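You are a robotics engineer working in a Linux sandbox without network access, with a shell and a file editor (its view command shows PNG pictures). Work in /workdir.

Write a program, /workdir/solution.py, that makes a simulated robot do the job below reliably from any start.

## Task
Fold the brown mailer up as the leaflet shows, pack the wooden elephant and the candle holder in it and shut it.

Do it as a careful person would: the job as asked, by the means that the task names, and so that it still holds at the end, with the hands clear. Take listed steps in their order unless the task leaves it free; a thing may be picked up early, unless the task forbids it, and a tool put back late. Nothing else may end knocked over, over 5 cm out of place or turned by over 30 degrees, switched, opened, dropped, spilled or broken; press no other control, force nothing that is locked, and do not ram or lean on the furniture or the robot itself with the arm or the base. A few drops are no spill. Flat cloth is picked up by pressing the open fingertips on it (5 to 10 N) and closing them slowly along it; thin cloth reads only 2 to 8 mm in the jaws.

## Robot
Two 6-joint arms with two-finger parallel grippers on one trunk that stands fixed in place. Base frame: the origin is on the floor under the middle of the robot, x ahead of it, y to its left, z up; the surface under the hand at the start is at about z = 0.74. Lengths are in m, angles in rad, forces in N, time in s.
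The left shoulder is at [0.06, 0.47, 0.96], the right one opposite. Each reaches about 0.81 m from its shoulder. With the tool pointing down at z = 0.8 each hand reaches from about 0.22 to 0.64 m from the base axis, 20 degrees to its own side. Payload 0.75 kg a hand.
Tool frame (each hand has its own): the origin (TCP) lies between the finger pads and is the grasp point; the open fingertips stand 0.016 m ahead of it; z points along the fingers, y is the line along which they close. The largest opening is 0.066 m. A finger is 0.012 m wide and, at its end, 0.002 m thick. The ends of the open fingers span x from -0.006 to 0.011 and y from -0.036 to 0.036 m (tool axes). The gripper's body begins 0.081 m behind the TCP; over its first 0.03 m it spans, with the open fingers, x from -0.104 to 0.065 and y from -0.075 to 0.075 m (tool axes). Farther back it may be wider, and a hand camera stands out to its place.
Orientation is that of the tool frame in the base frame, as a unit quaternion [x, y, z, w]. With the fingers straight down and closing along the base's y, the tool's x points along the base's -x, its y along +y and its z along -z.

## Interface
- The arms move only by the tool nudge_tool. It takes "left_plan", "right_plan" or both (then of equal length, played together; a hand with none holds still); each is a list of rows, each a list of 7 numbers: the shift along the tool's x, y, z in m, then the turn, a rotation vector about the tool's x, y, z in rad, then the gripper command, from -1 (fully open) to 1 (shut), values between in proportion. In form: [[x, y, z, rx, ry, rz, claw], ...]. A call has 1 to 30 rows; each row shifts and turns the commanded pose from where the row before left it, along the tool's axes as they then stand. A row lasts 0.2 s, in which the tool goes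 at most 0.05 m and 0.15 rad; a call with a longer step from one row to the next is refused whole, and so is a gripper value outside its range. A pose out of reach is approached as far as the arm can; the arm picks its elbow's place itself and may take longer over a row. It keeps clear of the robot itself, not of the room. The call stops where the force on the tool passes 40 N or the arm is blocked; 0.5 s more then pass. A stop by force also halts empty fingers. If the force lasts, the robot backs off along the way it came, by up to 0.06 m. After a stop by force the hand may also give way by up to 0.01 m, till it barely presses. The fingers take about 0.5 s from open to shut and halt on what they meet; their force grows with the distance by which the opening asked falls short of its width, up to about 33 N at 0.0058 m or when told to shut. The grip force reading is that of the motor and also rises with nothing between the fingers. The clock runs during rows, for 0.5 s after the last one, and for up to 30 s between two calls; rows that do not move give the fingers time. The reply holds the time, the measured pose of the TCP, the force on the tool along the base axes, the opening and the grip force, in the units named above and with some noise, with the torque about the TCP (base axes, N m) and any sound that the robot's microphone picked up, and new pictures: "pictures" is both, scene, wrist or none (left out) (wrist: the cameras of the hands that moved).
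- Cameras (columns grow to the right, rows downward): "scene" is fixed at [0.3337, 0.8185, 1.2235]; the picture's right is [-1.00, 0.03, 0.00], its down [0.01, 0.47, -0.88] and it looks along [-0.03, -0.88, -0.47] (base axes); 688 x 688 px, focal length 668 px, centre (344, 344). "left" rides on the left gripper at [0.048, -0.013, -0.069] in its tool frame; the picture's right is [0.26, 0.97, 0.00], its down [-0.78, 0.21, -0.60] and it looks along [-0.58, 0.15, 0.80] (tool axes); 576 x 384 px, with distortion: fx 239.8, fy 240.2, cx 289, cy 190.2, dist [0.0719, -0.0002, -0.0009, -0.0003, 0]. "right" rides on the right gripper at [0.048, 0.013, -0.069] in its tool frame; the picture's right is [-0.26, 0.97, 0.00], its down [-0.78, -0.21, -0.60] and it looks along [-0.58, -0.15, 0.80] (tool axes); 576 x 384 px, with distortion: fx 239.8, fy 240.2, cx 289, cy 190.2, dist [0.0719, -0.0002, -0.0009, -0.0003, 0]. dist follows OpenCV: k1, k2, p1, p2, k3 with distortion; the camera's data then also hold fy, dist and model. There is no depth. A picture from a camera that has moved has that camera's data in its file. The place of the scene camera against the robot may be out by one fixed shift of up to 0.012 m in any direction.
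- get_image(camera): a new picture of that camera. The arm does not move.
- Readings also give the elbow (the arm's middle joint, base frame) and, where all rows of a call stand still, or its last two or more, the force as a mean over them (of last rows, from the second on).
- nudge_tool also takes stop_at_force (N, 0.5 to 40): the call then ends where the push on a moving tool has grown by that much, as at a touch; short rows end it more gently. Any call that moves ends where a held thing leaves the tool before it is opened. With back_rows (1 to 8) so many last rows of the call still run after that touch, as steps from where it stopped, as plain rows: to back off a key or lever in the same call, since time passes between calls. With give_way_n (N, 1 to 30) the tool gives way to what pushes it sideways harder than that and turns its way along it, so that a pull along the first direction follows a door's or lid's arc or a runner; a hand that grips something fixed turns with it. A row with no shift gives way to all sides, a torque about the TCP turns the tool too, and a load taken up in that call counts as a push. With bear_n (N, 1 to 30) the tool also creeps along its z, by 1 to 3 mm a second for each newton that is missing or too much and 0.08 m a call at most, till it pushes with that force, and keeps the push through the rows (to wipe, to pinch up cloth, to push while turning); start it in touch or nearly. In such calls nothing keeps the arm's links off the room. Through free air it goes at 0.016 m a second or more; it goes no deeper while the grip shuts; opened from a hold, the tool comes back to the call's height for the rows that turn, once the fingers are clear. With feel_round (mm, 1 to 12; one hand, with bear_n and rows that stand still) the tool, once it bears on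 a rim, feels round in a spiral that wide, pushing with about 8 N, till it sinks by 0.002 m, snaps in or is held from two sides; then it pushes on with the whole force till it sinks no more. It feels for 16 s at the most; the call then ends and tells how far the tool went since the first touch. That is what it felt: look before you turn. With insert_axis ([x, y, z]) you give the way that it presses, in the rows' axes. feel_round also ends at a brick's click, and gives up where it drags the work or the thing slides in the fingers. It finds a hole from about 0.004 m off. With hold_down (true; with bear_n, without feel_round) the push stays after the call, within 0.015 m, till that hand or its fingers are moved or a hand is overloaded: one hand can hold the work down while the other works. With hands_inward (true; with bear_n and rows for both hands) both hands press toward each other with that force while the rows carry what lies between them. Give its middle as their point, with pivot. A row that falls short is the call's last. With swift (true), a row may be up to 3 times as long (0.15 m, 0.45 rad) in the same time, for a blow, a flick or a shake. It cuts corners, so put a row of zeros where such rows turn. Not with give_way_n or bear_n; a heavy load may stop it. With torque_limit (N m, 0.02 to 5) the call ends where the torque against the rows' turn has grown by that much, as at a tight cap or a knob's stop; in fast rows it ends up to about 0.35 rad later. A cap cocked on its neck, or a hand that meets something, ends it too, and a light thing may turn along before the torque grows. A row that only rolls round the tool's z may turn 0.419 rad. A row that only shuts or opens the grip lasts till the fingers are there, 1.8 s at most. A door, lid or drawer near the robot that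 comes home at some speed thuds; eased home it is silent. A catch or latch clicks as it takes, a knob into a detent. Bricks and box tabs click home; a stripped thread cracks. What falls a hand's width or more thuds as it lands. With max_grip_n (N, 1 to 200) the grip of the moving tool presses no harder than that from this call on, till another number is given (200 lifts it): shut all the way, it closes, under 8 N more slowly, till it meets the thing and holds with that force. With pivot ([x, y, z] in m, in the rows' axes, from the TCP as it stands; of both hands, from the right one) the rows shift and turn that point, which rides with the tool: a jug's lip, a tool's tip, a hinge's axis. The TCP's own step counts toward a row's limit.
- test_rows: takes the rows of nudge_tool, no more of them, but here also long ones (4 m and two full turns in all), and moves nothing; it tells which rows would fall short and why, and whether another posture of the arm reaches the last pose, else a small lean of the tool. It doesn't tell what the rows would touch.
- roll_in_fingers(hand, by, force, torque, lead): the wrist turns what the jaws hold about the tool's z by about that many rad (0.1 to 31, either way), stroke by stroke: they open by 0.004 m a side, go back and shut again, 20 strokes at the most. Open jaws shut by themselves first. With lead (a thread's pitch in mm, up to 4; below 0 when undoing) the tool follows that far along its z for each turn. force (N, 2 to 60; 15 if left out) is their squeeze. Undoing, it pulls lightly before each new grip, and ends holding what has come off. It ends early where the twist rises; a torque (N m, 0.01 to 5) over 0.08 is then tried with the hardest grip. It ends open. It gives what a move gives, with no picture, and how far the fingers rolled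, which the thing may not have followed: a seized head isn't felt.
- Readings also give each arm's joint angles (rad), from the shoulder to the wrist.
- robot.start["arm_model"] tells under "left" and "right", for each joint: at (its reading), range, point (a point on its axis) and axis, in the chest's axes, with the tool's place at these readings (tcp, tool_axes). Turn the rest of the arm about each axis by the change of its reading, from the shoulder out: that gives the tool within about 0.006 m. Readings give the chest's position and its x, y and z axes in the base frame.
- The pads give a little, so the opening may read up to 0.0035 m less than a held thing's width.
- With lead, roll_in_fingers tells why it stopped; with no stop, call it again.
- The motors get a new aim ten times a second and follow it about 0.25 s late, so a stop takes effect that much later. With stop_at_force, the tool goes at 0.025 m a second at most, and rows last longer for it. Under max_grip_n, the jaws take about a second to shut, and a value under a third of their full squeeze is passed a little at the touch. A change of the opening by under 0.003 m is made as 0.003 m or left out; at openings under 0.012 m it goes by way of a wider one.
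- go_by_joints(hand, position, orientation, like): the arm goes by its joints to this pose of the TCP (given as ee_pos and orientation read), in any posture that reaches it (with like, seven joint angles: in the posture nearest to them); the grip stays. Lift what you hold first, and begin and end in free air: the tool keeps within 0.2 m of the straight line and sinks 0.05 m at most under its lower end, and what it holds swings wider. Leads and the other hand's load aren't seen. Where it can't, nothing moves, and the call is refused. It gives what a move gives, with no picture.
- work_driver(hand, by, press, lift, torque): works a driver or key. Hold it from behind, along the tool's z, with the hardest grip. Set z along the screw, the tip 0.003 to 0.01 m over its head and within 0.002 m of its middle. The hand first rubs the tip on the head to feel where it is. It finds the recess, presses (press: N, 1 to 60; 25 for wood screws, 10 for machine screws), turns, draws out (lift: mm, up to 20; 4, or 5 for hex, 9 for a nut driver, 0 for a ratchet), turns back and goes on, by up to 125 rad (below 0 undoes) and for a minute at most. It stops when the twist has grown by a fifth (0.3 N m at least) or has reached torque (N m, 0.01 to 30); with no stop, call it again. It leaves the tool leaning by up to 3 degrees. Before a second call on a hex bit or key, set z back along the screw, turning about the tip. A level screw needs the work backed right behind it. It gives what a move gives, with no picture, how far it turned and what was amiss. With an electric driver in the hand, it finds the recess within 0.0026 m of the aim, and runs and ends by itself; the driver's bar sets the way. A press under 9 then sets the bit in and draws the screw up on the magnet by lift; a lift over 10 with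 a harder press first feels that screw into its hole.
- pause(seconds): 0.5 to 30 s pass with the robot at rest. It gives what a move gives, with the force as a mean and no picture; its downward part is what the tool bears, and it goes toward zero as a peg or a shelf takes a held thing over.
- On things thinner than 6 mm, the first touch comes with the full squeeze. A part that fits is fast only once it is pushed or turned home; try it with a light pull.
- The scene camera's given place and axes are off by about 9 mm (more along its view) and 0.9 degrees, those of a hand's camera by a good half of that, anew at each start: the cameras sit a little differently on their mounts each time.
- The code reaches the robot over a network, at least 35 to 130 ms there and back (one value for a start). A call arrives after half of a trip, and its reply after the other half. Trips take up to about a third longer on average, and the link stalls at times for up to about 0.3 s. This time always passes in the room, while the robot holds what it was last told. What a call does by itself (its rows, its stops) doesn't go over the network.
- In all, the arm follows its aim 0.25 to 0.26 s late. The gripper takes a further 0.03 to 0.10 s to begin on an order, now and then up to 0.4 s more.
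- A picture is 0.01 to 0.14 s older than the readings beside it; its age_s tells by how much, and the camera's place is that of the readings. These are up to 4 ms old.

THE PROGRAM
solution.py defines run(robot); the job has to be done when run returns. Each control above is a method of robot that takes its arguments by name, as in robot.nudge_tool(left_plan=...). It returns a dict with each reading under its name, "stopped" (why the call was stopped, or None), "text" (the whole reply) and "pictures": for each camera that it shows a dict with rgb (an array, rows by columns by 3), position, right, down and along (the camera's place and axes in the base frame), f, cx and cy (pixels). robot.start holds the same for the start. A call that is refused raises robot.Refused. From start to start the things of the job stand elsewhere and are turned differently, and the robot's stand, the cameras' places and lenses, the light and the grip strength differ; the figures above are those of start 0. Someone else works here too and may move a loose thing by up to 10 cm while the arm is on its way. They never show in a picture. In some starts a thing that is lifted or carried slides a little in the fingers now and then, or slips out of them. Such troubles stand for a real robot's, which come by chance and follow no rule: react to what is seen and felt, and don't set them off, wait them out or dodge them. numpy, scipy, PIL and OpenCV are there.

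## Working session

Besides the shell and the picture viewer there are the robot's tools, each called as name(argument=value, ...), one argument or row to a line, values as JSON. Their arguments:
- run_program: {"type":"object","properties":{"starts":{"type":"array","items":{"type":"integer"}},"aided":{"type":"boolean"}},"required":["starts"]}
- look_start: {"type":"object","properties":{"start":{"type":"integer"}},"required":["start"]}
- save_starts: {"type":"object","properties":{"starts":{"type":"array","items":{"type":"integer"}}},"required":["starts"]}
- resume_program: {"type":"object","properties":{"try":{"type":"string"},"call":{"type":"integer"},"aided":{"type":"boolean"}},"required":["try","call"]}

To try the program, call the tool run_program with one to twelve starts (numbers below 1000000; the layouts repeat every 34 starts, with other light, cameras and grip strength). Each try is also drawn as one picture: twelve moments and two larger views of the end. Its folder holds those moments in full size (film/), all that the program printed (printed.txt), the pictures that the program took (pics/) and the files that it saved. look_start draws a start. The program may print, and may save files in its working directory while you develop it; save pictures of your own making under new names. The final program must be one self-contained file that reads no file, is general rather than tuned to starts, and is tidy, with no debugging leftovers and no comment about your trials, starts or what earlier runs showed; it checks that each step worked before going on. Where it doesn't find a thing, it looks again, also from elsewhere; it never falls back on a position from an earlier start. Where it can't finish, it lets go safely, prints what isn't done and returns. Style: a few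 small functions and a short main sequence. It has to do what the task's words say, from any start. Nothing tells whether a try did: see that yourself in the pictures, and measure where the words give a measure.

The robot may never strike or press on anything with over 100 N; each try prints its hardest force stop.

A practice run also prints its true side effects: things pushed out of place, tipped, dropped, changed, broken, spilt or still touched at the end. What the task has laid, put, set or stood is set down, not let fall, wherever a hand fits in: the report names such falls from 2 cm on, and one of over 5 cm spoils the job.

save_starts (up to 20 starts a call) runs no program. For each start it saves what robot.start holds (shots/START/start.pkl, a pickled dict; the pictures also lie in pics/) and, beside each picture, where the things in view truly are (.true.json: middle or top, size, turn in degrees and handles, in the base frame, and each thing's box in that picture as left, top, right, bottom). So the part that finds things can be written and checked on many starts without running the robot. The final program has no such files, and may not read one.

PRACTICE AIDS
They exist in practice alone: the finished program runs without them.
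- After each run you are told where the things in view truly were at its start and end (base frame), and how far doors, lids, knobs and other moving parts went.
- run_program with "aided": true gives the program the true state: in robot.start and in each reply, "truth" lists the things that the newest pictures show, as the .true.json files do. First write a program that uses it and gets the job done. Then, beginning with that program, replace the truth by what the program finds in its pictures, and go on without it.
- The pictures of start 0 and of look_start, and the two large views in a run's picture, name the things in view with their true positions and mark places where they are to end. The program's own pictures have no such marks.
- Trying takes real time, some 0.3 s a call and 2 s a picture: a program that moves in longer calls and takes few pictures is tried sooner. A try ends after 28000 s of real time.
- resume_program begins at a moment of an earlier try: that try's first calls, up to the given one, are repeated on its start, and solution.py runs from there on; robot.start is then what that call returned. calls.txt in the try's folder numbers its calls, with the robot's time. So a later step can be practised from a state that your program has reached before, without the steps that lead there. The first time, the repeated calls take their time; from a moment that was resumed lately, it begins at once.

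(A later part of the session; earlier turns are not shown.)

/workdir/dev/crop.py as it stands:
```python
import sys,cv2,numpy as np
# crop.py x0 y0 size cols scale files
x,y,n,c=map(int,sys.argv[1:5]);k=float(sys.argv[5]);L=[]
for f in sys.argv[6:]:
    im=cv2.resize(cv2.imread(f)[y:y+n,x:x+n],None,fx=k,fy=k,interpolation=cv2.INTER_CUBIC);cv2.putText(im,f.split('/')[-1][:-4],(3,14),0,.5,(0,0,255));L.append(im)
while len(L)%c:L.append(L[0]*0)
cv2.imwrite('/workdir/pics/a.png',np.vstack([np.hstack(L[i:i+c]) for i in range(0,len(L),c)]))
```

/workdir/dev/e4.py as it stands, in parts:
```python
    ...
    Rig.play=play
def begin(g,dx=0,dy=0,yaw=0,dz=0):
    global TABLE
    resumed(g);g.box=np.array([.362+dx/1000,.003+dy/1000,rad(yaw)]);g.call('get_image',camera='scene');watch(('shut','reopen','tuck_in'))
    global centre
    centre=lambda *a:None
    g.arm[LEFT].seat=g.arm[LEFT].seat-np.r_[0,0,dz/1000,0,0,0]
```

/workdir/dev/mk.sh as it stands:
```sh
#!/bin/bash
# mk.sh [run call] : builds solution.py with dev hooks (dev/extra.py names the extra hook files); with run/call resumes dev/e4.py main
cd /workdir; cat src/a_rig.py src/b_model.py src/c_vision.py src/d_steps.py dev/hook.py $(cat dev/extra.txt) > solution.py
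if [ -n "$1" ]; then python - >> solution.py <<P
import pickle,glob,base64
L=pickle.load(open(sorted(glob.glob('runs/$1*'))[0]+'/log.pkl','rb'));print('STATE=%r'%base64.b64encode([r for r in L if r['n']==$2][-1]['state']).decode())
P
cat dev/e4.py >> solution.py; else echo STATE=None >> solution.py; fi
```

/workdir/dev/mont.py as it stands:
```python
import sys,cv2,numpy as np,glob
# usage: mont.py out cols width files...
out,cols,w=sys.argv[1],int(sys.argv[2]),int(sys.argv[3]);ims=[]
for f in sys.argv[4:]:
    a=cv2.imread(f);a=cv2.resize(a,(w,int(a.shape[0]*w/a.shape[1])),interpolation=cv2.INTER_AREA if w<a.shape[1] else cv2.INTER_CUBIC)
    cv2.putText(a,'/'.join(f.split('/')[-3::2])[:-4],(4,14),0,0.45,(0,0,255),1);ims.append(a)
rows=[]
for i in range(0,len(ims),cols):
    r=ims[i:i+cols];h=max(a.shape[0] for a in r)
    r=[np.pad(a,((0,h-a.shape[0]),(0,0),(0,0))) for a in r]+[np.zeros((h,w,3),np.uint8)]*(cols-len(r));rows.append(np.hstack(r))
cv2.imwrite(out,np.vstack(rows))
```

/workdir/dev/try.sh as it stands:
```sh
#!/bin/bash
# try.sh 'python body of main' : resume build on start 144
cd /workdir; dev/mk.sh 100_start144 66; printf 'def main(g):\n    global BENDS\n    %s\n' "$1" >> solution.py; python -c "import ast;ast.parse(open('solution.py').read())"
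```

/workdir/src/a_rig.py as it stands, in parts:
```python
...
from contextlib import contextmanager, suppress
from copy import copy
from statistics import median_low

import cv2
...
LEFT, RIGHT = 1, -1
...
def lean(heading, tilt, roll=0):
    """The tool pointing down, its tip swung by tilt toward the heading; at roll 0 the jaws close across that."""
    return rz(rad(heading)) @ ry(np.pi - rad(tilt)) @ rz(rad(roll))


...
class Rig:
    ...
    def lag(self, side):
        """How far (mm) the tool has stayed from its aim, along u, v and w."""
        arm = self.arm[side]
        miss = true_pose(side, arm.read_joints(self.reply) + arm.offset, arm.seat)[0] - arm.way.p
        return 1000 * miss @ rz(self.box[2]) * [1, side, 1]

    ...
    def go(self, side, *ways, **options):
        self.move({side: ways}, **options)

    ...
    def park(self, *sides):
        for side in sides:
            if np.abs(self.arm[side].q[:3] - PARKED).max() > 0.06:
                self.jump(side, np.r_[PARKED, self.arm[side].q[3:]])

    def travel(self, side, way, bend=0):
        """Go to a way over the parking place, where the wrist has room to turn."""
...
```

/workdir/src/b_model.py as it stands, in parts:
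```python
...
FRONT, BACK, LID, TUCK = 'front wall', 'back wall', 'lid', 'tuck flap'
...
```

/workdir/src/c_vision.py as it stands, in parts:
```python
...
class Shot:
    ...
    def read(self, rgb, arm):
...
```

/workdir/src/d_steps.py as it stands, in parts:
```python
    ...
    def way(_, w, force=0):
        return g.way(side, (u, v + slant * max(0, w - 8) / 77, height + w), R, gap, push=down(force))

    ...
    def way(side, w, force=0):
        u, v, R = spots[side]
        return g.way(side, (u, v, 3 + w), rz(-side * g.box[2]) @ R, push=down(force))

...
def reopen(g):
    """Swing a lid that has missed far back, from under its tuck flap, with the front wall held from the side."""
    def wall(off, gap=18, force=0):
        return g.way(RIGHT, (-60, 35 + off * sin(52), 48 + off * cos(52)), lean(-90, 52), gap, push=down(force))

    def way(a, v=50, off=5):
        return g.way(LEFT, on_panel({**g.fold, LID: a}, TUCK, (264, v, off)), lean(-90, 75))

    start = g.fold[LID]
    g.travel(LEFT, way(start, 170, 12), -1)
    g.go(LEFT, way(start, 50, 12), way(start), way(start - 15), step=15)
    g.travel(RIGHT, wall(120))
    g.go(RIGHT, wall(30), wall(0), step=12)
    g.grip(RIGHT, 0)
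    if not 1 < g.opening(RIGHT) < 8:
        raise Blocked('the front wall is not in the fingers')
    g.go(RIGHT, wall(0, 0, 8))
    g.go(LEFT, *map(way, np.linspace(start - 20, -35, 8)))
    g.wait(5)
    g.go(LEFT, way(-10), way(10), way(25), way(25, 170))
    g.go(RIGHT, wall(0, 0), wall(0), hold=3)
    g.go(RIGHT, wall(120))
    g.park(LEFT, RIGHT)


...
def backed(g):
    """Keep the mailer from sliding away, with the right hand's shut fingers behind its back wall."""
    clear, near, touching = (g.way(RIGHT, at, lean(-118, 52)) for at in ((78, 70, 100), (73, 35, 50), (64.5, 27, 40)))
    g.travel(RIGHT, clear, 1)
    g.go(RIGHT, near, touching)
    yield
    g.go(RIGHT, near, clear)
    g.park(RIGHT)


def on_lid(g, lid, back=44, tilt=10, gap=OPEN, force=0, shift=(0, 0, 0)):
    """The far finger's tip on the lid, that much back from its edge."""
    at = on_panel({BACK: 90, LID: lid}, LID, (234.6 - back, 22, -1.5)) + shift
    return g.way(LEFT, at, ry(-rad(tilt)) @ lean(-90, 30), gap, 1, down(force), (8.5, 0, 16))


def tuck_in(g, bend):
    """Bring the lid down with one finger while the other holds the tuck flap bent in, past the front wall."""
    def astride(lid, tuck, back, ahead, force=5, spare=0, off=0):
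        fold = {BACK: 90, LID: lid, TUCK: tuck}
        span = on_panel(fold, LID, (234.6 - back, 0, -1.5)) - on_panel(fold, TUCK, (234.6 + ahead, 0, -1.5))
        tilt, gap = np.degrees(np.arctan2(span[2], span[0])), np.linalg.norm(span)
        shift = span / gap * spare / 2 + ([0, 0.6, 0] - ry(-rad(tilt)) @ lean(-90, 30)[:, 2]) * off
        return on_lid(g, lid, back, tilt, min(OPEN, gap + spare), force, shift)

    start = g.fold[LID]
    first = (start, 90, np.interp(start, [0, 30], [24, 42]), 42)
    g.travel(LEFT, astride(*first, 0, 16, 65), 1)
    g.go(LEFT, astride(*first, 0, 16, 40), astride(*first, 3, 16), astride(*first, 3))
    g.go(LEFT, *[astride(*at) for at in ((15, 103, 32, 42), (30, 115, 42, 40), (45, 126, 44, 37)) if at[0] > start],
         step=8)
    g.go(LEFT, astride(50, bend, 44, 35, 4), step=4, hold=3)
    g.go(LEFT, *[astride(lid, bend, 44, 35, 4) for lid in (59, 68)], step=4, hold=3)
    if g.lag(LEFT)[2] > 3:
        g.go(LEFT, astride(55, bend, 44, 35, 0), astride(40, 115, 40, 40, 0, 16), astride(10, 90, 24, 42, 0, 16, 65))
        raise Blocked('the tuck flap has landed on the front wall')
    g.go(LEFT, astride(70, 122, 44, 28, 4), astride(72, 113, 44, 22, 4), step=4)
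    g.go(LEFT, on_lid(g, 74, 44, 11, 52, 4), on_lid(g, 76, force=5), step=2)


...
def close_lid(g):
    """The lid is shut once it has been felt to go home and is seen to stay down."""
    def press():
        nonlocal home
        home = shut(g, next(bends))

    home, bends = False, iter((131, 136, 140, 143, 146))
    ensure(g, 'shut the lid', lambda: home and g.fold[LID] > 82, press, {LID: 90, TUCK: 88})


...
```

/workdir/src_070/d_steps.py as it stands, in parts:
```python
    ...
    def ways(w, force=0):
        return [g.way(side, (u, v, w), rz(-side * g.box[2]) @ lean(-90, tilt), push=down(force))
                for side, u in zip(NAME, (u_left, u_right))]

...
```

resume_program(
  try="118_start144",
  call=846,
  aided=true,
)

```text
start 144: the program ran to its end; ended at 1467 s after 13 calls; force stops 0; side effects: none; picture: runs/120_start144/film.png
truly, at the start (base frame, m): brown mailer middle [0.256, 0.086, 0.741], turned -67.0 degrees; wooden elephant middle [0.306, 0.4, 0.748], turned 175.0 degrees; brown mailer inside top [0.26, 0.087, 0.743], turned -67.0 degrees; candle holder middle [0.328, -0.244, 0.75], turned -83.0 degrees; brown mailer right wall top middle [0.318, -0.059, 0.741], turned to 0.0 degrees (shut 90.0, open 0.0); brown mailer right outer wall middle [0.305, -0.028, 0.741], turned to -0.0 degrees (shut 90.0, open 0.0); brown mailer right inner wall middle [0.331, -0.09, 0.741], turned to 0.0 degrees (shut 90.0, open 0.0); brown mailer left lid wing middle [0.379, 0.252, 0.741], turned to 0.0 degrees (shut 90.0, open 0.0); brown mailer right back ear middle [0.383, 0.013, 0.741], turned to 0.0 degrees (shut 90.0, open 0.0); brown mailer left back ear middle [0.292, 0.227, 0.741], turned to 0.0 degrees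 (shut 90.0, open 0.0); brown mailer right front ear middle [0.22, -0.056, 0.741], turned to -0.0 degrees (shut 90.0, open 0.0); brown mailer right lid wing middle [0.461, 0.059, 0.741], turned to 0.0 degrees (shut 90.0, open 0.0); brown mailer back wall middle [0.339, 0.121, 0.741], turned to -0.0 degrees (shut 90.0, open 0.0); brown mailer left inner wall middle [0.181, 0.262, 0.741], turned to 0.0 degrees (shut 90.0, open 0.0); brown mailer left wall top middle [0.194, 0.231, 0.741], turned to 0.0 degrees (shut 90.0, open 0.0); brown mailer lid middle [0.419, 0.155, 0.741], turned to -0.0 degrees (shut 90.0, open 0.0)
truly, at the end (base frame, m): brown mailer middle [0.348, 0.026, 0.741], turned -83.0 degrees; wooden elephant middle [0.344, 0.069, 0.751], turned 10.0 degrees; brown mailer inside top [0.352, 0.027, 0.743], turned -83.0 degrees; candle holder middle [0.358, -0.007, 0.753], turned 83.0 degrees; brown mailer right inner wall middle [0.358, -0.06, 0.773], turned to 91.1 degrees (shut 90.0, open 0.0); brown mailer right wall top middle [0.359, -0.063, 0.803], turned to 88.2 degrees (shut 90.0, open 0.0); brown mailer right outer wall middle [0.359, -0.067, 0.772], turned to 89.6 degrees (shut 90.0, open 0.0); brown mailer back wall middle [0.406, 0.033, 0.772], turned to 90.6 degrees (shut 90.0, open 0.0); brown mailer right lid wing middle [0.394, -0.049, 0.861], turned to 94.5 degrees (shut 90.0, open 0.0); brown mailer right front ear middle [0.326, -0.067, 0.771], turned to 89.5 degrees (shut 90.0, open 0.0); brown mailer lid middle [0.407, 0.033, 0.86], turned to -1.3 degrees (shut 90.0, open 0.0); brown mailer front wall middle [0.289, 0.019, 0.772], turned to 90.1 degrees (shut 90.0, open 0.0); brown mailer tuck flap middle [0.387, 0.031, 0.934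], turned to 51.8 degrees (shut 90.0, open 0.0); brown mailer left lid wing middle [0.375, 0.113, 0.861], turned to 88.2 degrees (shut 90.0, open 0.0); brown mailer left wall top middle [0.338, 0.116, 0.803], turned to 87.2 degrees (shut 90.0, open 0.0); brown mailer left outer wall middle [0.337, 0.119, 0.772], turned to 89.6 degrees (shut 90.0, open 0.0)
truly, parts that move: brown mailer right wall top turns from 90 (shut) to 0 (open) degrees: 0 at the start, 0 to 88.2 on the way, 88.2 at the end; brown mailer right outer wall turns from 90 (shut) to 0 (open) degrees: -0 at the start, -0 to 89.6 on the way, 89.6 at the end; brown mailer right inner wall turns from 90 (shut) to 0 (open) degrees: 0 at the start, 0 to 91.1 on the way, 91.1 at the end; brown mailer left lid wing turns from 90 (shut) to 0 (open) degrees: 0 at the start, 0 to 88.2 on the way, 88.2 at the end; brown mailer right back ear turns from 90 (shut) to 0 (open) degrees: 0 at the start, 0 to 0 on the way, 0 at the end; brown mailer left back ear turns from 90 (shut) to 0 (open) degrees: 0 at the start, 0 to 89.5 on the way, 89.5 at the end; brown mailer right front ear turns from 90 (shut) to 0 (open) degrees: -0 at the start, -0 to 89.5 on the way, 89.5 at the end; brown mailer right lid wing turns from 90 (shut) to 0 (open) degrees: 0 at the start, 0 to 94.7 on the way, 94.5 at the end
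```

```bash
cd /workdir; d=$(ls -d runs/* | tail -1); grep -v 'left the tool' $d/out.txt | cut -c1-80; python dev/crop.py 170 170 220 3 1.6 $(ls $d/pics/*_scene.png | head -6); python dev/mont.py pics/b.png 2 800 pics/a.png $d/pics/*_left.png
```

```text
    [0 0 0] w65 lid=-3 tk=52 [361  -2   0] a=-105/92 b=181/22 tip=[ 27. 215.]
    [0 1 0] w65 lid=-3 tk=52 [368   5   6] a=-106/65 b=162/4 tip=[ 26. 215.]
   (76, 58, 83) [0 1 0] w65 lid=-2 tk=52 [364  15   7] a=-109/47 b=151/-10 tip=[
   (75, 47, 67) [0 1 0] w65 lid=-1 tk=52 [361  23   9] a=-109/35 b=142/-18 tip=[
   (73, 35, 50) [-1  1  0] w65 lid=-1 tk=52 [358  25   9] a=-109/35 b=142/-19 ti
   (64.5, 27, 40) [-1  1  0] w65 lid=-1 tk=52 [351  28   7] a=-109/35 b=143/-19 
Blocked('out of reach') ['run:1607', 'main:1676', 'shoot_from:526', 'travel:373'
real time 17 sim [1466.8][ WARN:0@0.029] global loadsave.cpp:275 findDecoder imread_('runs/120_start144/pics/*_left.png'): can't open/read file: check file path/integrity
Traceback (most recent call last):
  File "/workdir/dev/mont.py", line 5, in <module>
    a=cv2.imread(f);a=cv2.resize(a,(w,int(a.shape[0]*w/a.shape[1])),interpolation=cv2.INTER_AREA if w<a.shape[1] else cv2.INTER_CUBIC)
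                                          ^^^^^^^
AttributeError: 'NoneType' object has no attribute 'shape'
```

View /workdir/pics/b.png

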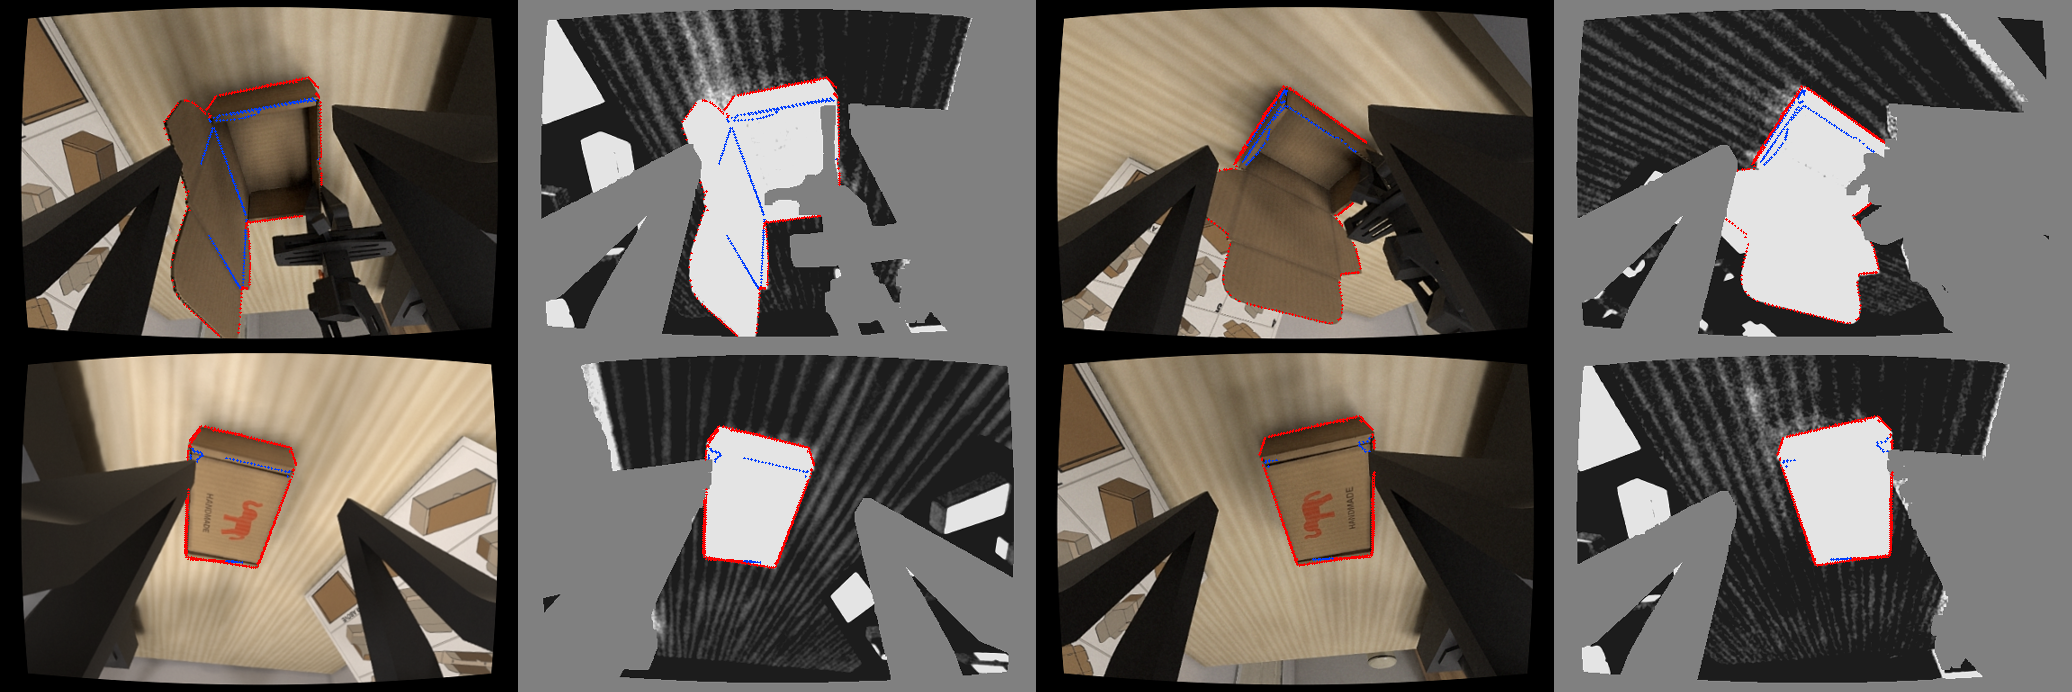

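```bash
cd /workdir; python - <<'E'
s=open('src/d_steps.py').read()
old=s[s.index("    clear, near, touching ="):s.index("def on_lid(")]
new='''    ways = [g.way(RIGHT, at, lean(-118, 52)) for at in ((85, 135, 100), (80, 60, 65), (72, 33, 46), (65, 27, 40))]
    g.travel(RIGHT, ways[0], 1)
    g.go(RIGHT, *ways[1:])
    yield
    g.go(RIGHT, *ways[-2::-1])
    g.park(RIGHT)


'''
s=s.replace(old,new)
open('src/d_steps.py','w').write(s)
E
sed -i "s/watch(('shut','reopen','tuck_in'))/watch(('shut','reopen','tuck_in','backed'))/" dev/e4.py
dev/try.sh 'begin(g,dx=-3,dz=4);say("home",shut(g,125));state(g,"end")'
```

```text
(no output)
```

resume_program(
  try="099_start144",
  call=753,
  aided=true,
)

```text
start 144: the program ran to its end; ended at 1350 s after 20 calls; force stops 0; side effects: none; picture: runs/121_start144/film.png
truly, at the start (base frame, m): brown mailer middle [0.256, 0.086, 0.741], turned -67.0 degrees; wooden elephant middle [0.306, 0.4, 0.748], turned 175.0 degrees; brown mailer inside top [0.26, 0.087, 0.743], turned -67.0 degrees; candle holder middle [0.328, -0.244, 0.75], turned -83.0 degrees; brown mailer right wall top middle [0.318, -0.059, 0.741], turned to 0.0 degrees (shut 90.0, open 0.0); brown mailer right outer wall middle [0.305, -0.028, 0.741], turned to -0.0 degrees (shut 90.0, open 0.0); brown mailer right inner wall middle [0.331, -0.09, 0.741], turned to 0.0 degrees (shut 90.0, open 0.0); brown mailer left lid wing middle [0.379, 0.252, 0.741], turned to 0.0 degrees (shut 90.0, open 0.0); brown mailer right back ear middle [0.383, 0.013, 0.741], turned to 0.0 degrees (shut 90.0, open 0.0); brown mailer left back ear middle [0.292, 0.227, 0.741], turned to 0.0 degrees (shut 90.0, open 0.0); brown mailer right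 front ear middle [0.22, -0.056, 0.741], turned to -0.0 degrees (shut 90.0, open 0.0); brown mailer right lid wing middle [0.461, 0.059, 0.741], turned to 0.0 degrees (shut 90.0, open 0.0); brown mailer back wall middle [0.339, 0.121, 0.741], turned to -0.0 degrees (shut 90.0, open 0.0); brown mailer left inner wall middle [0.181, 0.262, 0.741], turned to 0.0 degrees (shut 90.0, open 0.0); brown mailer left wall top middle [0.194, 0.231, 0.741], turned to 0.0 degrees (shut 90.0, open 0.0); brown mailer lid middle [0.419, 0.155, 0.741], turned to -0.0 degrees (shut 90.0, open 0.0)
truly, at the end (base frame, m): brown mailer middle [0.349, -0.003, 0.741], turned -92.0 degrees; wooden elephant middle [0.353, 0.038, 0.751], turned 3.0 degrees; brown mailer inside top [0.353, -0.003, 0.743], turned -92.0 degrees; candle holder middle [0.352, -0.034, 0.753], turned 77.0 degrees; brown mailer right wall top middle [0.346, -0.093, 0.803], turned to 88.3 degrees (shut 90.0, open 0.0); brown mailer left wall top middle [0.352, 0.087, 0.803], turned to 87.3 degrees (shut 90.0, open 0.0); brown mailer right lid wing middle [0.347, -0.083, 0.778], turned to 94.4 degrees (shut 90.0, open 0.0); brown mailer right inner wall middle [0.346, -0.09, 0.773], turned to 91.0 degrees (shut 90.0, open 0.0); brown mailer lid middle [0.349, -0.003, 0.8], turned to 91.2 degrees (shut 90.0, open 0.0); brown mailer left lid wing middle [0.352, 0.077, 0.778], turned to 94.5 degrees (shut 90.0, open 0.0); brown mailer left outer wall middle [0.352, 0.09, 0.772], turned to 89.6 degrees (shut 90.0, open 0.0); brown mailer front wall middle [0.29, -0.001, 0.772], turned to 89.2 degrees (shut 90.0, open 0.0); brown mailer tuck flap middle [0.293, -0.001, 0.771], turned to 88.4 degrees (shut 90.0, open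 0.0); brown mailer back wall middle [0.407, -0.005, 0.772], turned to 91.1 degrees (shut 90.0, open 0.0); mailer leaflet middle [0.686, 0.039, 0.873], turned -100.0 degrees
truly, parts that move: brown mailer right wall top turns from 90 (shut) to 0 (open) degrees: 0 at the start, 0 to 88.3 on the way, 88.3 at the end; brown mailer right outer wall turns from 90 (shut) to 0 (open) degrees: -0 at the start, -0 to 89.6 on the way, 89.5 at the end; brown mailer right inner wall turns from 90 (shut) to 0 (open) degrees: 0 at the start, 0 to 91 on the way, 91 at the end; brown mailer left lid wing turns from 90 (shut) to 0 (open) degrees: 0 at the start, 0 to 94.7 on the way, 94.5 at the end; brown mailer right back ear turns from 90 (shut) to 0 (open) degrees: 0 at the start, 0 to 0 on the way, 0 at the end; brown mailer left back ear turns from 90 (shut) to 0 (open) degrees: 0 at the start, 0 to 89.5 on the way, 89.5 at the end; brown mailer right front ear turns from 90 (shut) to 0 (open) degrees: -0 at the start, -0 to -0 on the way, -0 at the end; brown mailer right lid wing turns from 90 (shut) to 0 (open) degrees: 0 at the start, 0 to 94.6 on the way, 94.4 at the end
```

```bash
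cd /workdir; d=$(ls -d runs/* | tail -1); grep -v 'left the tool' $d/out.txt | cut -c1-200
```

```text
   backed [ 0  1 -4] w66 lid=-0 [357   3  -2] a=-105/85 b=179/-12 tip=[ 12. 206.]
   tuck_in [ 0  2 -3] w50 lid=3 tk=84 [358  -5  -3] a=27/-6 b=36/3 tip=[ -3. 181.]
   tuck_in [-1  1  2] w39 lid=38 tk=126 [353  -7  -3] a=45/1 b=43/0 tip=[-30.  98.]
   tuck_in [1 1 4] w39 lid=41 tk=126 [353  -7  -2] a=46/1 b=43/0 tip=[-32.  94.]
   tuck_in [-2  1 -2] w39 lid=66 tk=123 [357  -8  -2] a=45/2 b=37/-1 tip=[-40.  51.]
   tuck_in [-2  2 -4] w43 lid=70 tk=108 [358  -6  -3] a=44/3 b=26/-1 tip=[-53.  43.]
   tuck_in [ 0  3 -3] w66 lid=73 tk=102 [355  -5  -2] a=49/2 b=28/-16 tip=[-58.  38.]
   shut [-3  5 -7] w66 lid=91 tk=88 [352  -2  -2] a=48/3 b=12/-17 tip=[-58.   2.]
   shut [-1  1 -1] w66 lid=91 tk=88 [352  -2  -2] a=54/-73 b=-64/-13 tip=[-58.   2.]
   backed [ 0  0 -4] w66 lid=91 tk=88 [352  -2  -2] a=161/-322 b=-301/102 tip=[-58.   2.]
home True
   end [ 0  1 -5] w66 lid=91 [352  -2  -2] a=150/-323 b=-308/-62 tip=[-83.  14.]
real time 54 sim [1350.0]
```

```bash
cd /workdir; python - <<'E'
s=open('src/d_steps.py').read()
old=s[s.index("    start = g.fold[LID]\n    first = (start, 90"):s.index("    if g.lag(LEFT)[2] > 3:")]
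new='''    first = g.fold[LID], 90, 24 + 0.6 * max(0, g.fold[LID]), 42
    g.travel(LEFT, astride(*first, 0, 16, 65), 1)
    g.go(LEFT, astride(*first, 0, 16, 40), astride(*first, 3, 16), astride(*first, 3))
    g.go(LEFT, astride(15, 103, 32, 42), astride(30, 115, 42, 40), astride(45, bend, 44, 36), step=8, hold=3)
    g.go(LEFT, *[astride(lid, bend, 44, 36, 4) for lid in (53, 61, 69)], step=4, hold=3)
'''
s=s.replace(old,new).replace("astride(55, bend, 44, 35, 0)","astride(55, bend, 44, 36, 0)").replace("g.go(LEFT, astride(70, 122, 44, 28, 4), astride(72, 113, 44, 22, 4), step=4)","g.go(LEFT, astride(71, 118, 44, 28, 4), astride(73, 112, 44, 22, 4), step=4)").replace("on_lid(g, 74, 44, 11, 52, 4), on_lid(g, 76, force=5)","on_lid(g, 75, 44, 11, 52, 4), on_lid(g, 77, force=5)").replace("iter((131, 136, 140, 143, 146))","count(124, 5)").replace("from copy import copy\n","from copy import copy\nfrom itertools import count\n")
open('src/d_steps.py','w').write(s)
E
grep -n '\bcount\b' src/*.py | cut -c1-110
```

```text
src/a_rig.py:242:    def aims(self, way, count):
src/a_rig.py:246:        for t in np.arange(1, count + 1) / count:
src/a_rig.py:279:        self.clicks += sum(line.count('click') for line in re.findall('heard:.*', reply['text
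src/a_rig.py:320:            count = max(arms[side].rows_needed(way, step, turn) for side, way in zip(ways, ta
src/a_rig.py:322:                aims[side] += arms[side].aims(way, count)
src/c_vision.py:333:    count, labels = cv2.connectedComponents(cv2.dilate(mask, np.ones((7, 7))))
src/c_vision.py:334:    sizes = np.bincount(labels[mask > 0], minlength=count)
src/d_steps.py:43:    count = int(np.ceil(max(np.linalg.norm(run[:2]) / 0.008, abs(run[2]) / 0.05, 1)))
src/d_steps.py:44:    for t in np.arange(1, count + 1) / count:
src/d_steps.py:724:    home, bends = False, count(124, 5)
```

```bash
cd /workdir; sed -i 's/home, bends = False, count(124, 5)/home, bends = False, iter(range(124, 149, 5))/' src/d_steps.py; sed -i 's/def begin(g,dx=0,dy=0,yaw=0,dz=0)/def begin(g,dx=0,dy=0,yaw=0,dz=0,lx=0)/; s/np.r_\[0,0,dz\/1000,0,0,0\]/np.r_[lx\/1000,0,dz\/1000,0,0,0]/' dev/e4.py; dev/try.sh 'begin(g,dx=2,dz=5,lx=-6);say("home",shut(g,124));state(g,"end")'
```

```text
(no output)
```

resume_program(
  try="099_start144",
  call=753,
  aided=true,
)

```text
start 144: the program ran to its end; ended at 1349 s after 19 calls; force stops 0; side effects: none; picture: runs/122_start144/film.png
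truly, at the start (base frame, m): brown mailer middle [0.256, 0.086, 0.741], turned -67.0 degrees; wooden elephant middle [0.306, 0.4, 0.748], turned 175.0 degrees; brown mailer inside top [0.26, 0.087, 0.743], turned -67.0 degrees; candle holder middle [0.328, -0.244, 0.75], turned -83.0 degrees; brown mailer right wall top middle [0.318, -0.059, 0.741], turned to 0.0 degrees (shut 90.0, open 0.0); brown mailer right outer wall middle [0.305, -0.028, 0.741], turned to -0.0 degrees (shut 90.0, open 0.0); brown mailer right inner wall middle [0.331, -0.09, 0.741], turned to 0.0 degrees (shut 90.0, open 0.0); brown mailer left lid wing middle [0.379, 0.252, 0.741], turned to 0.0 degrees (shut 90.0, open 0.0); brown mailer right back ear middle [0.383, 0.013, 0.741], turned to 0.0 degrees (shut 90.0, open 0.0); brown mailer left back ear middle [0.292, 0.227, 0.741], turned to 0.0 degrees (shut 90.0, open 0.0); brown mailer right front ear middle [0.22, -0.056, 0.741], turned to -0.0 degrees (shut 90.0, open 0.0); brown mailer right lid wing middle [0.461, 0.059, 0.741], turned to 0.0 degrees (shut 90.0, open 0.0); brown mailer back wall middle [0.339, 0.121, 0.741], turned to -0.0 degrees (shut 90.0, open 0.0); brown mailer left inner wall middle [0.181, 0.262, 0.741], turned to 0.0 degrees (shut 90.0, open 0.0); brown mailer left wall top middle [0.194, 0.231, 0.741], turned to 0.0 degrees (shut 90.0, open 0.0); brown mailer lid middle [0.419, 0.155, 0.741], turned to -0.0 degrees (shut 90.0, open 0.0)
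truly, at the end (base frame, m): brown mailer middle [0.353, -0.007, 0.741], turned -92.0 degrees; wooden elephant middle [0.355, 0.033, 0.751], turned 3.0 degrees; brown mailer inside top [0.357, -0.007, 0.743], turned -92.0 degrees; candle holder middle [0.355, -0.037, 0.753], turned 77.0 degrees; brown mailer right wall top middle [0.349, -0.097, 0.803], turned to 88.3 degrees (shut 90.0, open 0.0); brown mailer left wall top middle [0.357, 0.083, 0.803], turned to 87.3 degrees (shut 90.0, open 0.0); brown mailer right lid wing middle [0.35, -0.087, 0.778], turned to 94.4 degrees (shut 90.0, open 0.0); brown mailer right inner wall middle [0.35, -0.093, 0.773], turned to 91.0 degrees (shut 90.0, open 0.0); brown mailer lid middle [0.354, -0.007, 0.8], turned to 91.4 degrees (shut 90.0, open 0.0); brown mailer left lid wing middle [0.357, 0.073, 0.778], turned to 94.5 degrees (shut 90.0, open 0.0); brown mailer left outer wall middle [0.357, 0.087, 0.772], turned to 89.6 degrees (shut 90.0, open 0.0); brown mailer front wall middle [0.294, -0.004, 0.772], turned to 89.3 degrees (shut 90.0, open 0.0); brown mailer tuck flap middle [0.297, -0.005, 0.771], turned to 88.2 degrees (shut 90.0, open 0.0); brown mailer back wall middle [0.412, -0.009, 0.772], turned to 90.9 degrees (shut 90.0, open 0.0); mailer leaflet middle [0.686, 0.039, 0.873], turned -100.0 degrees
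truly, parts that move: brown mailer right wall top turns from 90 (shut) to 0 (open) degrees: 0 at the start, 0 to 88.3 on the way, 88.3 at the end; brown mailer right outer wall turns from 90 (shut) to 0 (open) degrees: -0 at the start, -0 to 89.6 on the way, 89.5 at the end; brown mailer right inner wall turns from 90 (shut) to 0 (open) degrees: 0 at the start, 0 to 91 on the way, 91 at the end; brown mailer left lid wing turns from 90 (shut) to 0 (open) degrees: 0 at the start, 0 to 94.7 on the way, 94.5 at the end; brown mailer right back ear turns from 90 (shut) to 0 (open) degrees: 0 at the start, 0 to 0 on the way, 0 at the end; brown mailer left back ear turns from 90 (shut) to 0 (open) degrees: 0 at the start, 0 to 89.5 on the way, 89.5 at the end; brown mailer right front ear turns from 90 (shut) to 0 (open) degrees: -0 at the start, -0 to -0 on the way, -0 at the end; brown mailer right lid wing turns from 90 (shut) to 0 (open) degrees: 0 at the start, 0 to 94.6 on the way, 94.4 at the end
```

```bash
cd /workdir; d=$(ls -d runs/* | tail -1); grep -v 'left the tool' $d/out.txt | cut -c1-200; dev/try.sh 'begin(g,dx=-2,dz=-4,lx=5);say("home",shut(g,124));g.wait(20);state(g,"end")'
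```

```text
   backed [ 6  1 -5] w66 lid=-0 [360   2  -1] a=-104/79 b=173/-12 tip=[ 13. 207.]
   tuck_in [ 0  2 -4] w50 lid=3 tk=84 [361  -7  -2] a=28/-8 b=33/4 tip=[ -3. 181.]
   tuck_in [-2  1  2] w40 lid=43 tk=111 [362  -9  -2] a=43/-2 b=35/7 tip=[-47.  96.]
   tuck_in [-2  1 -4] w40 lid=70 tk=107 [365  -9  -3] a=42/2 b=34/5 tip=[-54.  44.]
   tuck_in [ 0  3 -4] w43 lid=73 tk=102 [365  -9  -4] a=44/2 b=24/1 tip=[-58.  39.]
   tuck_in [-1  2 -4] w65 lid=76 tk=101 [359  -8  -3] a=48/2 b=25/-17 tip=[-58.  33.]
   shut [-4  5 -8] w65 lid=91 tk=88 [356  -5  -2] a=47/4 b=13/-18 tip=[-58.   2.]
   shut [-1  0 -1] w65 lid=91 tk=88 [356  -6  -2] a=53/-73 b=-64/-14 tip=[-57.   2.]
   backed [ 0  1 -4] w65 lid=91 tk=88 [356  -6  -2] a=161/-321 b=-300/101 tip=[-57.   2.]
home True
   end [ 0  1 -4] w65 lid=91 [356  -5  -2] a=151/-322 b=-308/-61 tip=[-83.  13.]
real time 52 sim [1349.2]
```

resume_program(
  try="099_start144",
  call=753,
  aided=true,
)

```text
start 144: the program ran to its end; ended at 1370 s after 20 calls; force stops 0; side effects: none; picture: runs/123_start144/film.png
truly, at the start (base frame, m): brown mailer middle [0.256, 0.086, 0.741], turned -67.0 degrees; wooden elephant middle [0.306, 0.4, 0.748], turned 175.0 degrees; brown mailer inside top [0.26, 0.087, 0.743], turned -67.0 degrees; candle holder middle [0.328, -0.244, 0.75], turned -83.0 degrees; brown mailer right wall top middle [0.318, -0.059, 0.741], turned to 0.0 degrees (shut 90.0, open 0.0); brown mailer right outer wall middle [0.305, -0.028, 0.741], turned to -0.0 degrees (shut 90.0, open 0.0); brown mailer right inner wall middle [0.331, -0.09, 0.741], turned to 0.0 degrees (shut 90.0, open 0.0); brown mailer left lid wing middle [0.379, 0.252, 0.741], turned to 0.0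 degrees (shut 90.0, open 0.0); brown mailer right back ear middle [0.383, 0.013, 0.741], turned to 0.0 degrees (shut 90.0, open 0.0); brown mailer left back ear middle [0.292, 0.227, 0.741], turned to 0.0 degrees (shut 90.0, open 0.0); brown mailer right front ear middle [0.22, -0.056, 0.741], turned to -0.0 degrees (shut 90.0, open 0.0); brown mailer right lid wing middle [0.461, 0.059, 0.741], turned to 0.0 degrees (shut 90.0, open 0.0); brown mailer back wall middle [0.339, 0.121, 0.741], turned to -0.0 degrees (shut 90.0, open 0.0); brown mailer left inner wall middle [0.181, 0.262, 0.741], turned to 0.0 degrees (shut 90.0, open 0.0); brown mailer left wall top middle [0.194, 0.231, 0.741], turned to 0.0 degrees (shut 90.0, open 0.0); brown mailer lid middle [0.419, 0.155, 0.741], turned to -0.0 degrees (shut 90.0, open 0.0)
truly, at the end (base frame, m): brown mailer middle [0.353, -0.01, 0.741], turned -93.0 degrees; wooden elephant middle [0.355, 0.031, 0.751], turned 2.0 degrees; brown mailer inside top [0.357, -0.011, 0.743], turned -93.0 degrees; candle holder middle [0.354, -0.04, 0.753], turned 76.0 degrees; brown mailer right wall top middle [0.347, -0.1, 0.803], turned to 88.3 degrees (shut 90.0, open 0.0); brown mailer left wall top middle [0.358, 0.08, 0.803], turned to 87.3 degrees (shut 90.0, open 0.0); brown mailer right lid wing middle [0.348, -0.091, 0.778], turned to 94.4 degrees (shut 90.0, open 0.0); brown mailer right outer wall middle [0.347, -0.104, 0.772], turned to 89.5 degrees (shut 90.0, open 0.0); brown mailer right inner wall middle [0.347, -0.097, 0.773], turned to 91.0 degrees (shut 90.0, open 0.0); brown mailer lid middle [0.353, -0.01, 0.8], turned to 91.5 degrees (shut 90.0, open 0.0); brown mailer left lid wing middle [0.358, 0.07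, 0.778], turned to 94.4 degrees (shut 90.0, open 0.0); brown mailer left outer wall middle [0.358, 0.083, 0.772], turned to 89.6 degrees (shut 90.0, open 0.0); brown mailer front wall middle [0.293, -0.007, 0.772], turned to 89.4 degrees (shut 90.0, open 0.0); brown mailer tuck flap middle [0.296, -0.007, 0.771], turned to 88.1 degrees (shut 90.0, open 0.0); brown mailer back wall middle [0.411, -0.014, 0.772], turned to 90.8 degrees (shut 90.0, open 0.0); mailer leaflet middle [0.686, 0.039, 0.873], turned -100.0 degrees
truly, parts that move: brown mailer right wall top turns from 90 (shut) to 0 (open) degrees: 0 at the start, 0 to 88.3 on the way, 88.3 at the end; brown mailer right outer wall turns from 90 (shut) to 0 (open) degrees: -0 at the start, -0 to 89.6 on the way, 89.5 at the end; brown mailer right inner wall turns from 90 (shut) to 0 (open) degrees: 0 at the start, 0 to 91 on the way, 91 at the end; brown mailer left lid wing turns from 90 (shut) to 0 (open) degrees: 0 at the start, 0 to 94.7 on the way, 94.4 at the end; brown mailer right back ear turns from 90 (shut) to 0 (open) degrees: 0 at the start, 0 to 0 on the way, 0 at the end; brown mailer left back ear turns from 90 (shut) to 0 (open) degrees: 0 at the start, 0 to 89.5 on the way, 89.5 at the end; brown mailer right front ear turns from 90 (shut) to 0 (open) degrees: -0 at the start, -0 to -0 on the way, -0 at the end; brown mailer right lid wing turns from 90 (shut) to 0 (open) degrees: 0 at the start, 0 to 94.6 on the way, 94.4 at the end
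```

```bash
cd /workdir; d=$(ls -d runs/* | tail -1); grep -v 'left the tool' $d/out.txt | cut -c1-200
```

```text
   backed [-5  1  4] w66 lid=-0 [358   3  -2] a=-113/91 b=188/-15 tip=[ 13. 206.]
   tuck_in [ 0  1 -1] w50 lid=4 tk=94 [360  -9  -4] a=25/-6 b=35/-6 tip=[ -5. 170.]
   tuck_in [1 2 4] w39 lid=40 tk=130 [359 -10  -4] a=41/-0 b=37/-6 tip=[-29.  94.]
   tuck_in [-2  1 -3] w39 lid=75 tk=126 [361 -11  -4] a=42/-4 b=25/-4 tip=[-34.  38.]
   tuck_in [-1  1 -1] w42 lid=75 tk=119 [361 -11  -4] a=41/-4 b=16/-6 tip=[-40.  36.]
   tuck_in [-1  3 -5] w65 lid=82 tk=96 [357  -9  -4] a=46/-5 b=11/-18 tip=[-58.  20.]
   shut [0 3 1] w65 lid=92 tk=88 [355  -9  -3] a=47/-5 b=5/-18 tip=[-57.   2.]
   shut [ 0  1 -1] w65 lid=92 tk=88 [355  -9  -3] a=50/-73 b=-63/-17 tip=[-57.   2.]
   backed [ 0  0 -4] w65 lid=92 tk=88 [355  -9  -3] a=147/-335 b=-313/88 tip=[-57.   2.]
home True
   end [-1  2 -4] w65 lid=92 tk=88 [355  -9  -3] a=136/-336 b=-312/77 tip=[-57.   5.]
real time 54 sim [1370.0]
```

```bash
cd /workdir && ls && ls src dev && wc -l src/* && cat dev/mk.sh && cat dev/sum.sh
```

```text
dev
final_089.py
final_099.py
pics
runs
shots
solution.py
src
src_070
src_071
src_077
src_084
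src_089
src_097
src_099
start0
tab.py
dev:
at.sh
base.py
bench.py
cal.pkl
calib.py
check.py
clip.py
core.py
cover.py
crop.py
data.py
design.py
dry.py
dry2.py
drypick.py
e1.py
e2.py
e3.py
e4.py
e5.py
earfit.py
ears.py
eleph.py
endsheet.py
errfit.py
evals.py
evalv.py
expo.py
extra.txt
feat.py
forces.py
geo.py
holds.py
holdtr.py
hook.py
kp.py
lags.py
last.sh
latch.py
latch2.py
levels.py
lib0.py
masks.py
mk.sh
model.py
mont.py
moves.py
o.sh
one.py
opt.py
os.sh
packed.py
reach.py
relook.py
resid.py
resid2.py
resid3.py
resid4.py
resid5.py
resurvey.py
steps.py
stops.py
sum.sh
templ.py
things.py
tr.py
truthlook.py
try.sh
vis0.py
vislog.py

src:
a_rig.py
b_model.py
c_vision.py
d_steps.py
  382 src/a_rig.py
   56 src/b_model.py
  363 src/c_vision.py
  747 src/d_steps.py
 1548 total
#!/bin/bash
# mk.sh [run call] : builds solution.py with dev hooks (dev/extra.py names the extra hook files); with run/call resumes dev/e4.py main
cd /workdir; cat src/a_rig.py src/b_model.py src/c_vision.py src/d_steps.py dev/hook.py $(cat dev/extra.txt) > solution.py
if [ -n "$1" ]; then python - >> solution.py <<P
import pickle,glob,base64
L=pickle.load(open(sorted(glob.glob('runs/$1*'))[0]+'/log.pkl','rb'));print('STATE=%r'%base64.b64encode([r for r in L if r['n']==$2][-1]['state']).decode())
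P
cat dev/e4.py >> solution.py; else echo STATE=None >> solution.py; fi
#!/bin/bash
# sum.sh run : unusual lines only
for d in /workdir/runs/$1*; do echo "== ${d##*/}"; grep -v 'left the tool' $d/out.txt | grep -v 'look q\(8[2-9]\|9[0-9]\|100\) [^/]*$' | grep -v 'crease_back.*B=14\|heard: click, click\|look q[89].* r\?l\?[a-z]*=.*[lr]t=9[0-9]/8[78]\|look q[89][0-9] 3[56]. -\?[0-9] -\?[0-9]   [lr]w=[89]./9.$\|^real time\|folded, packed' | cut -c1-200; done
```

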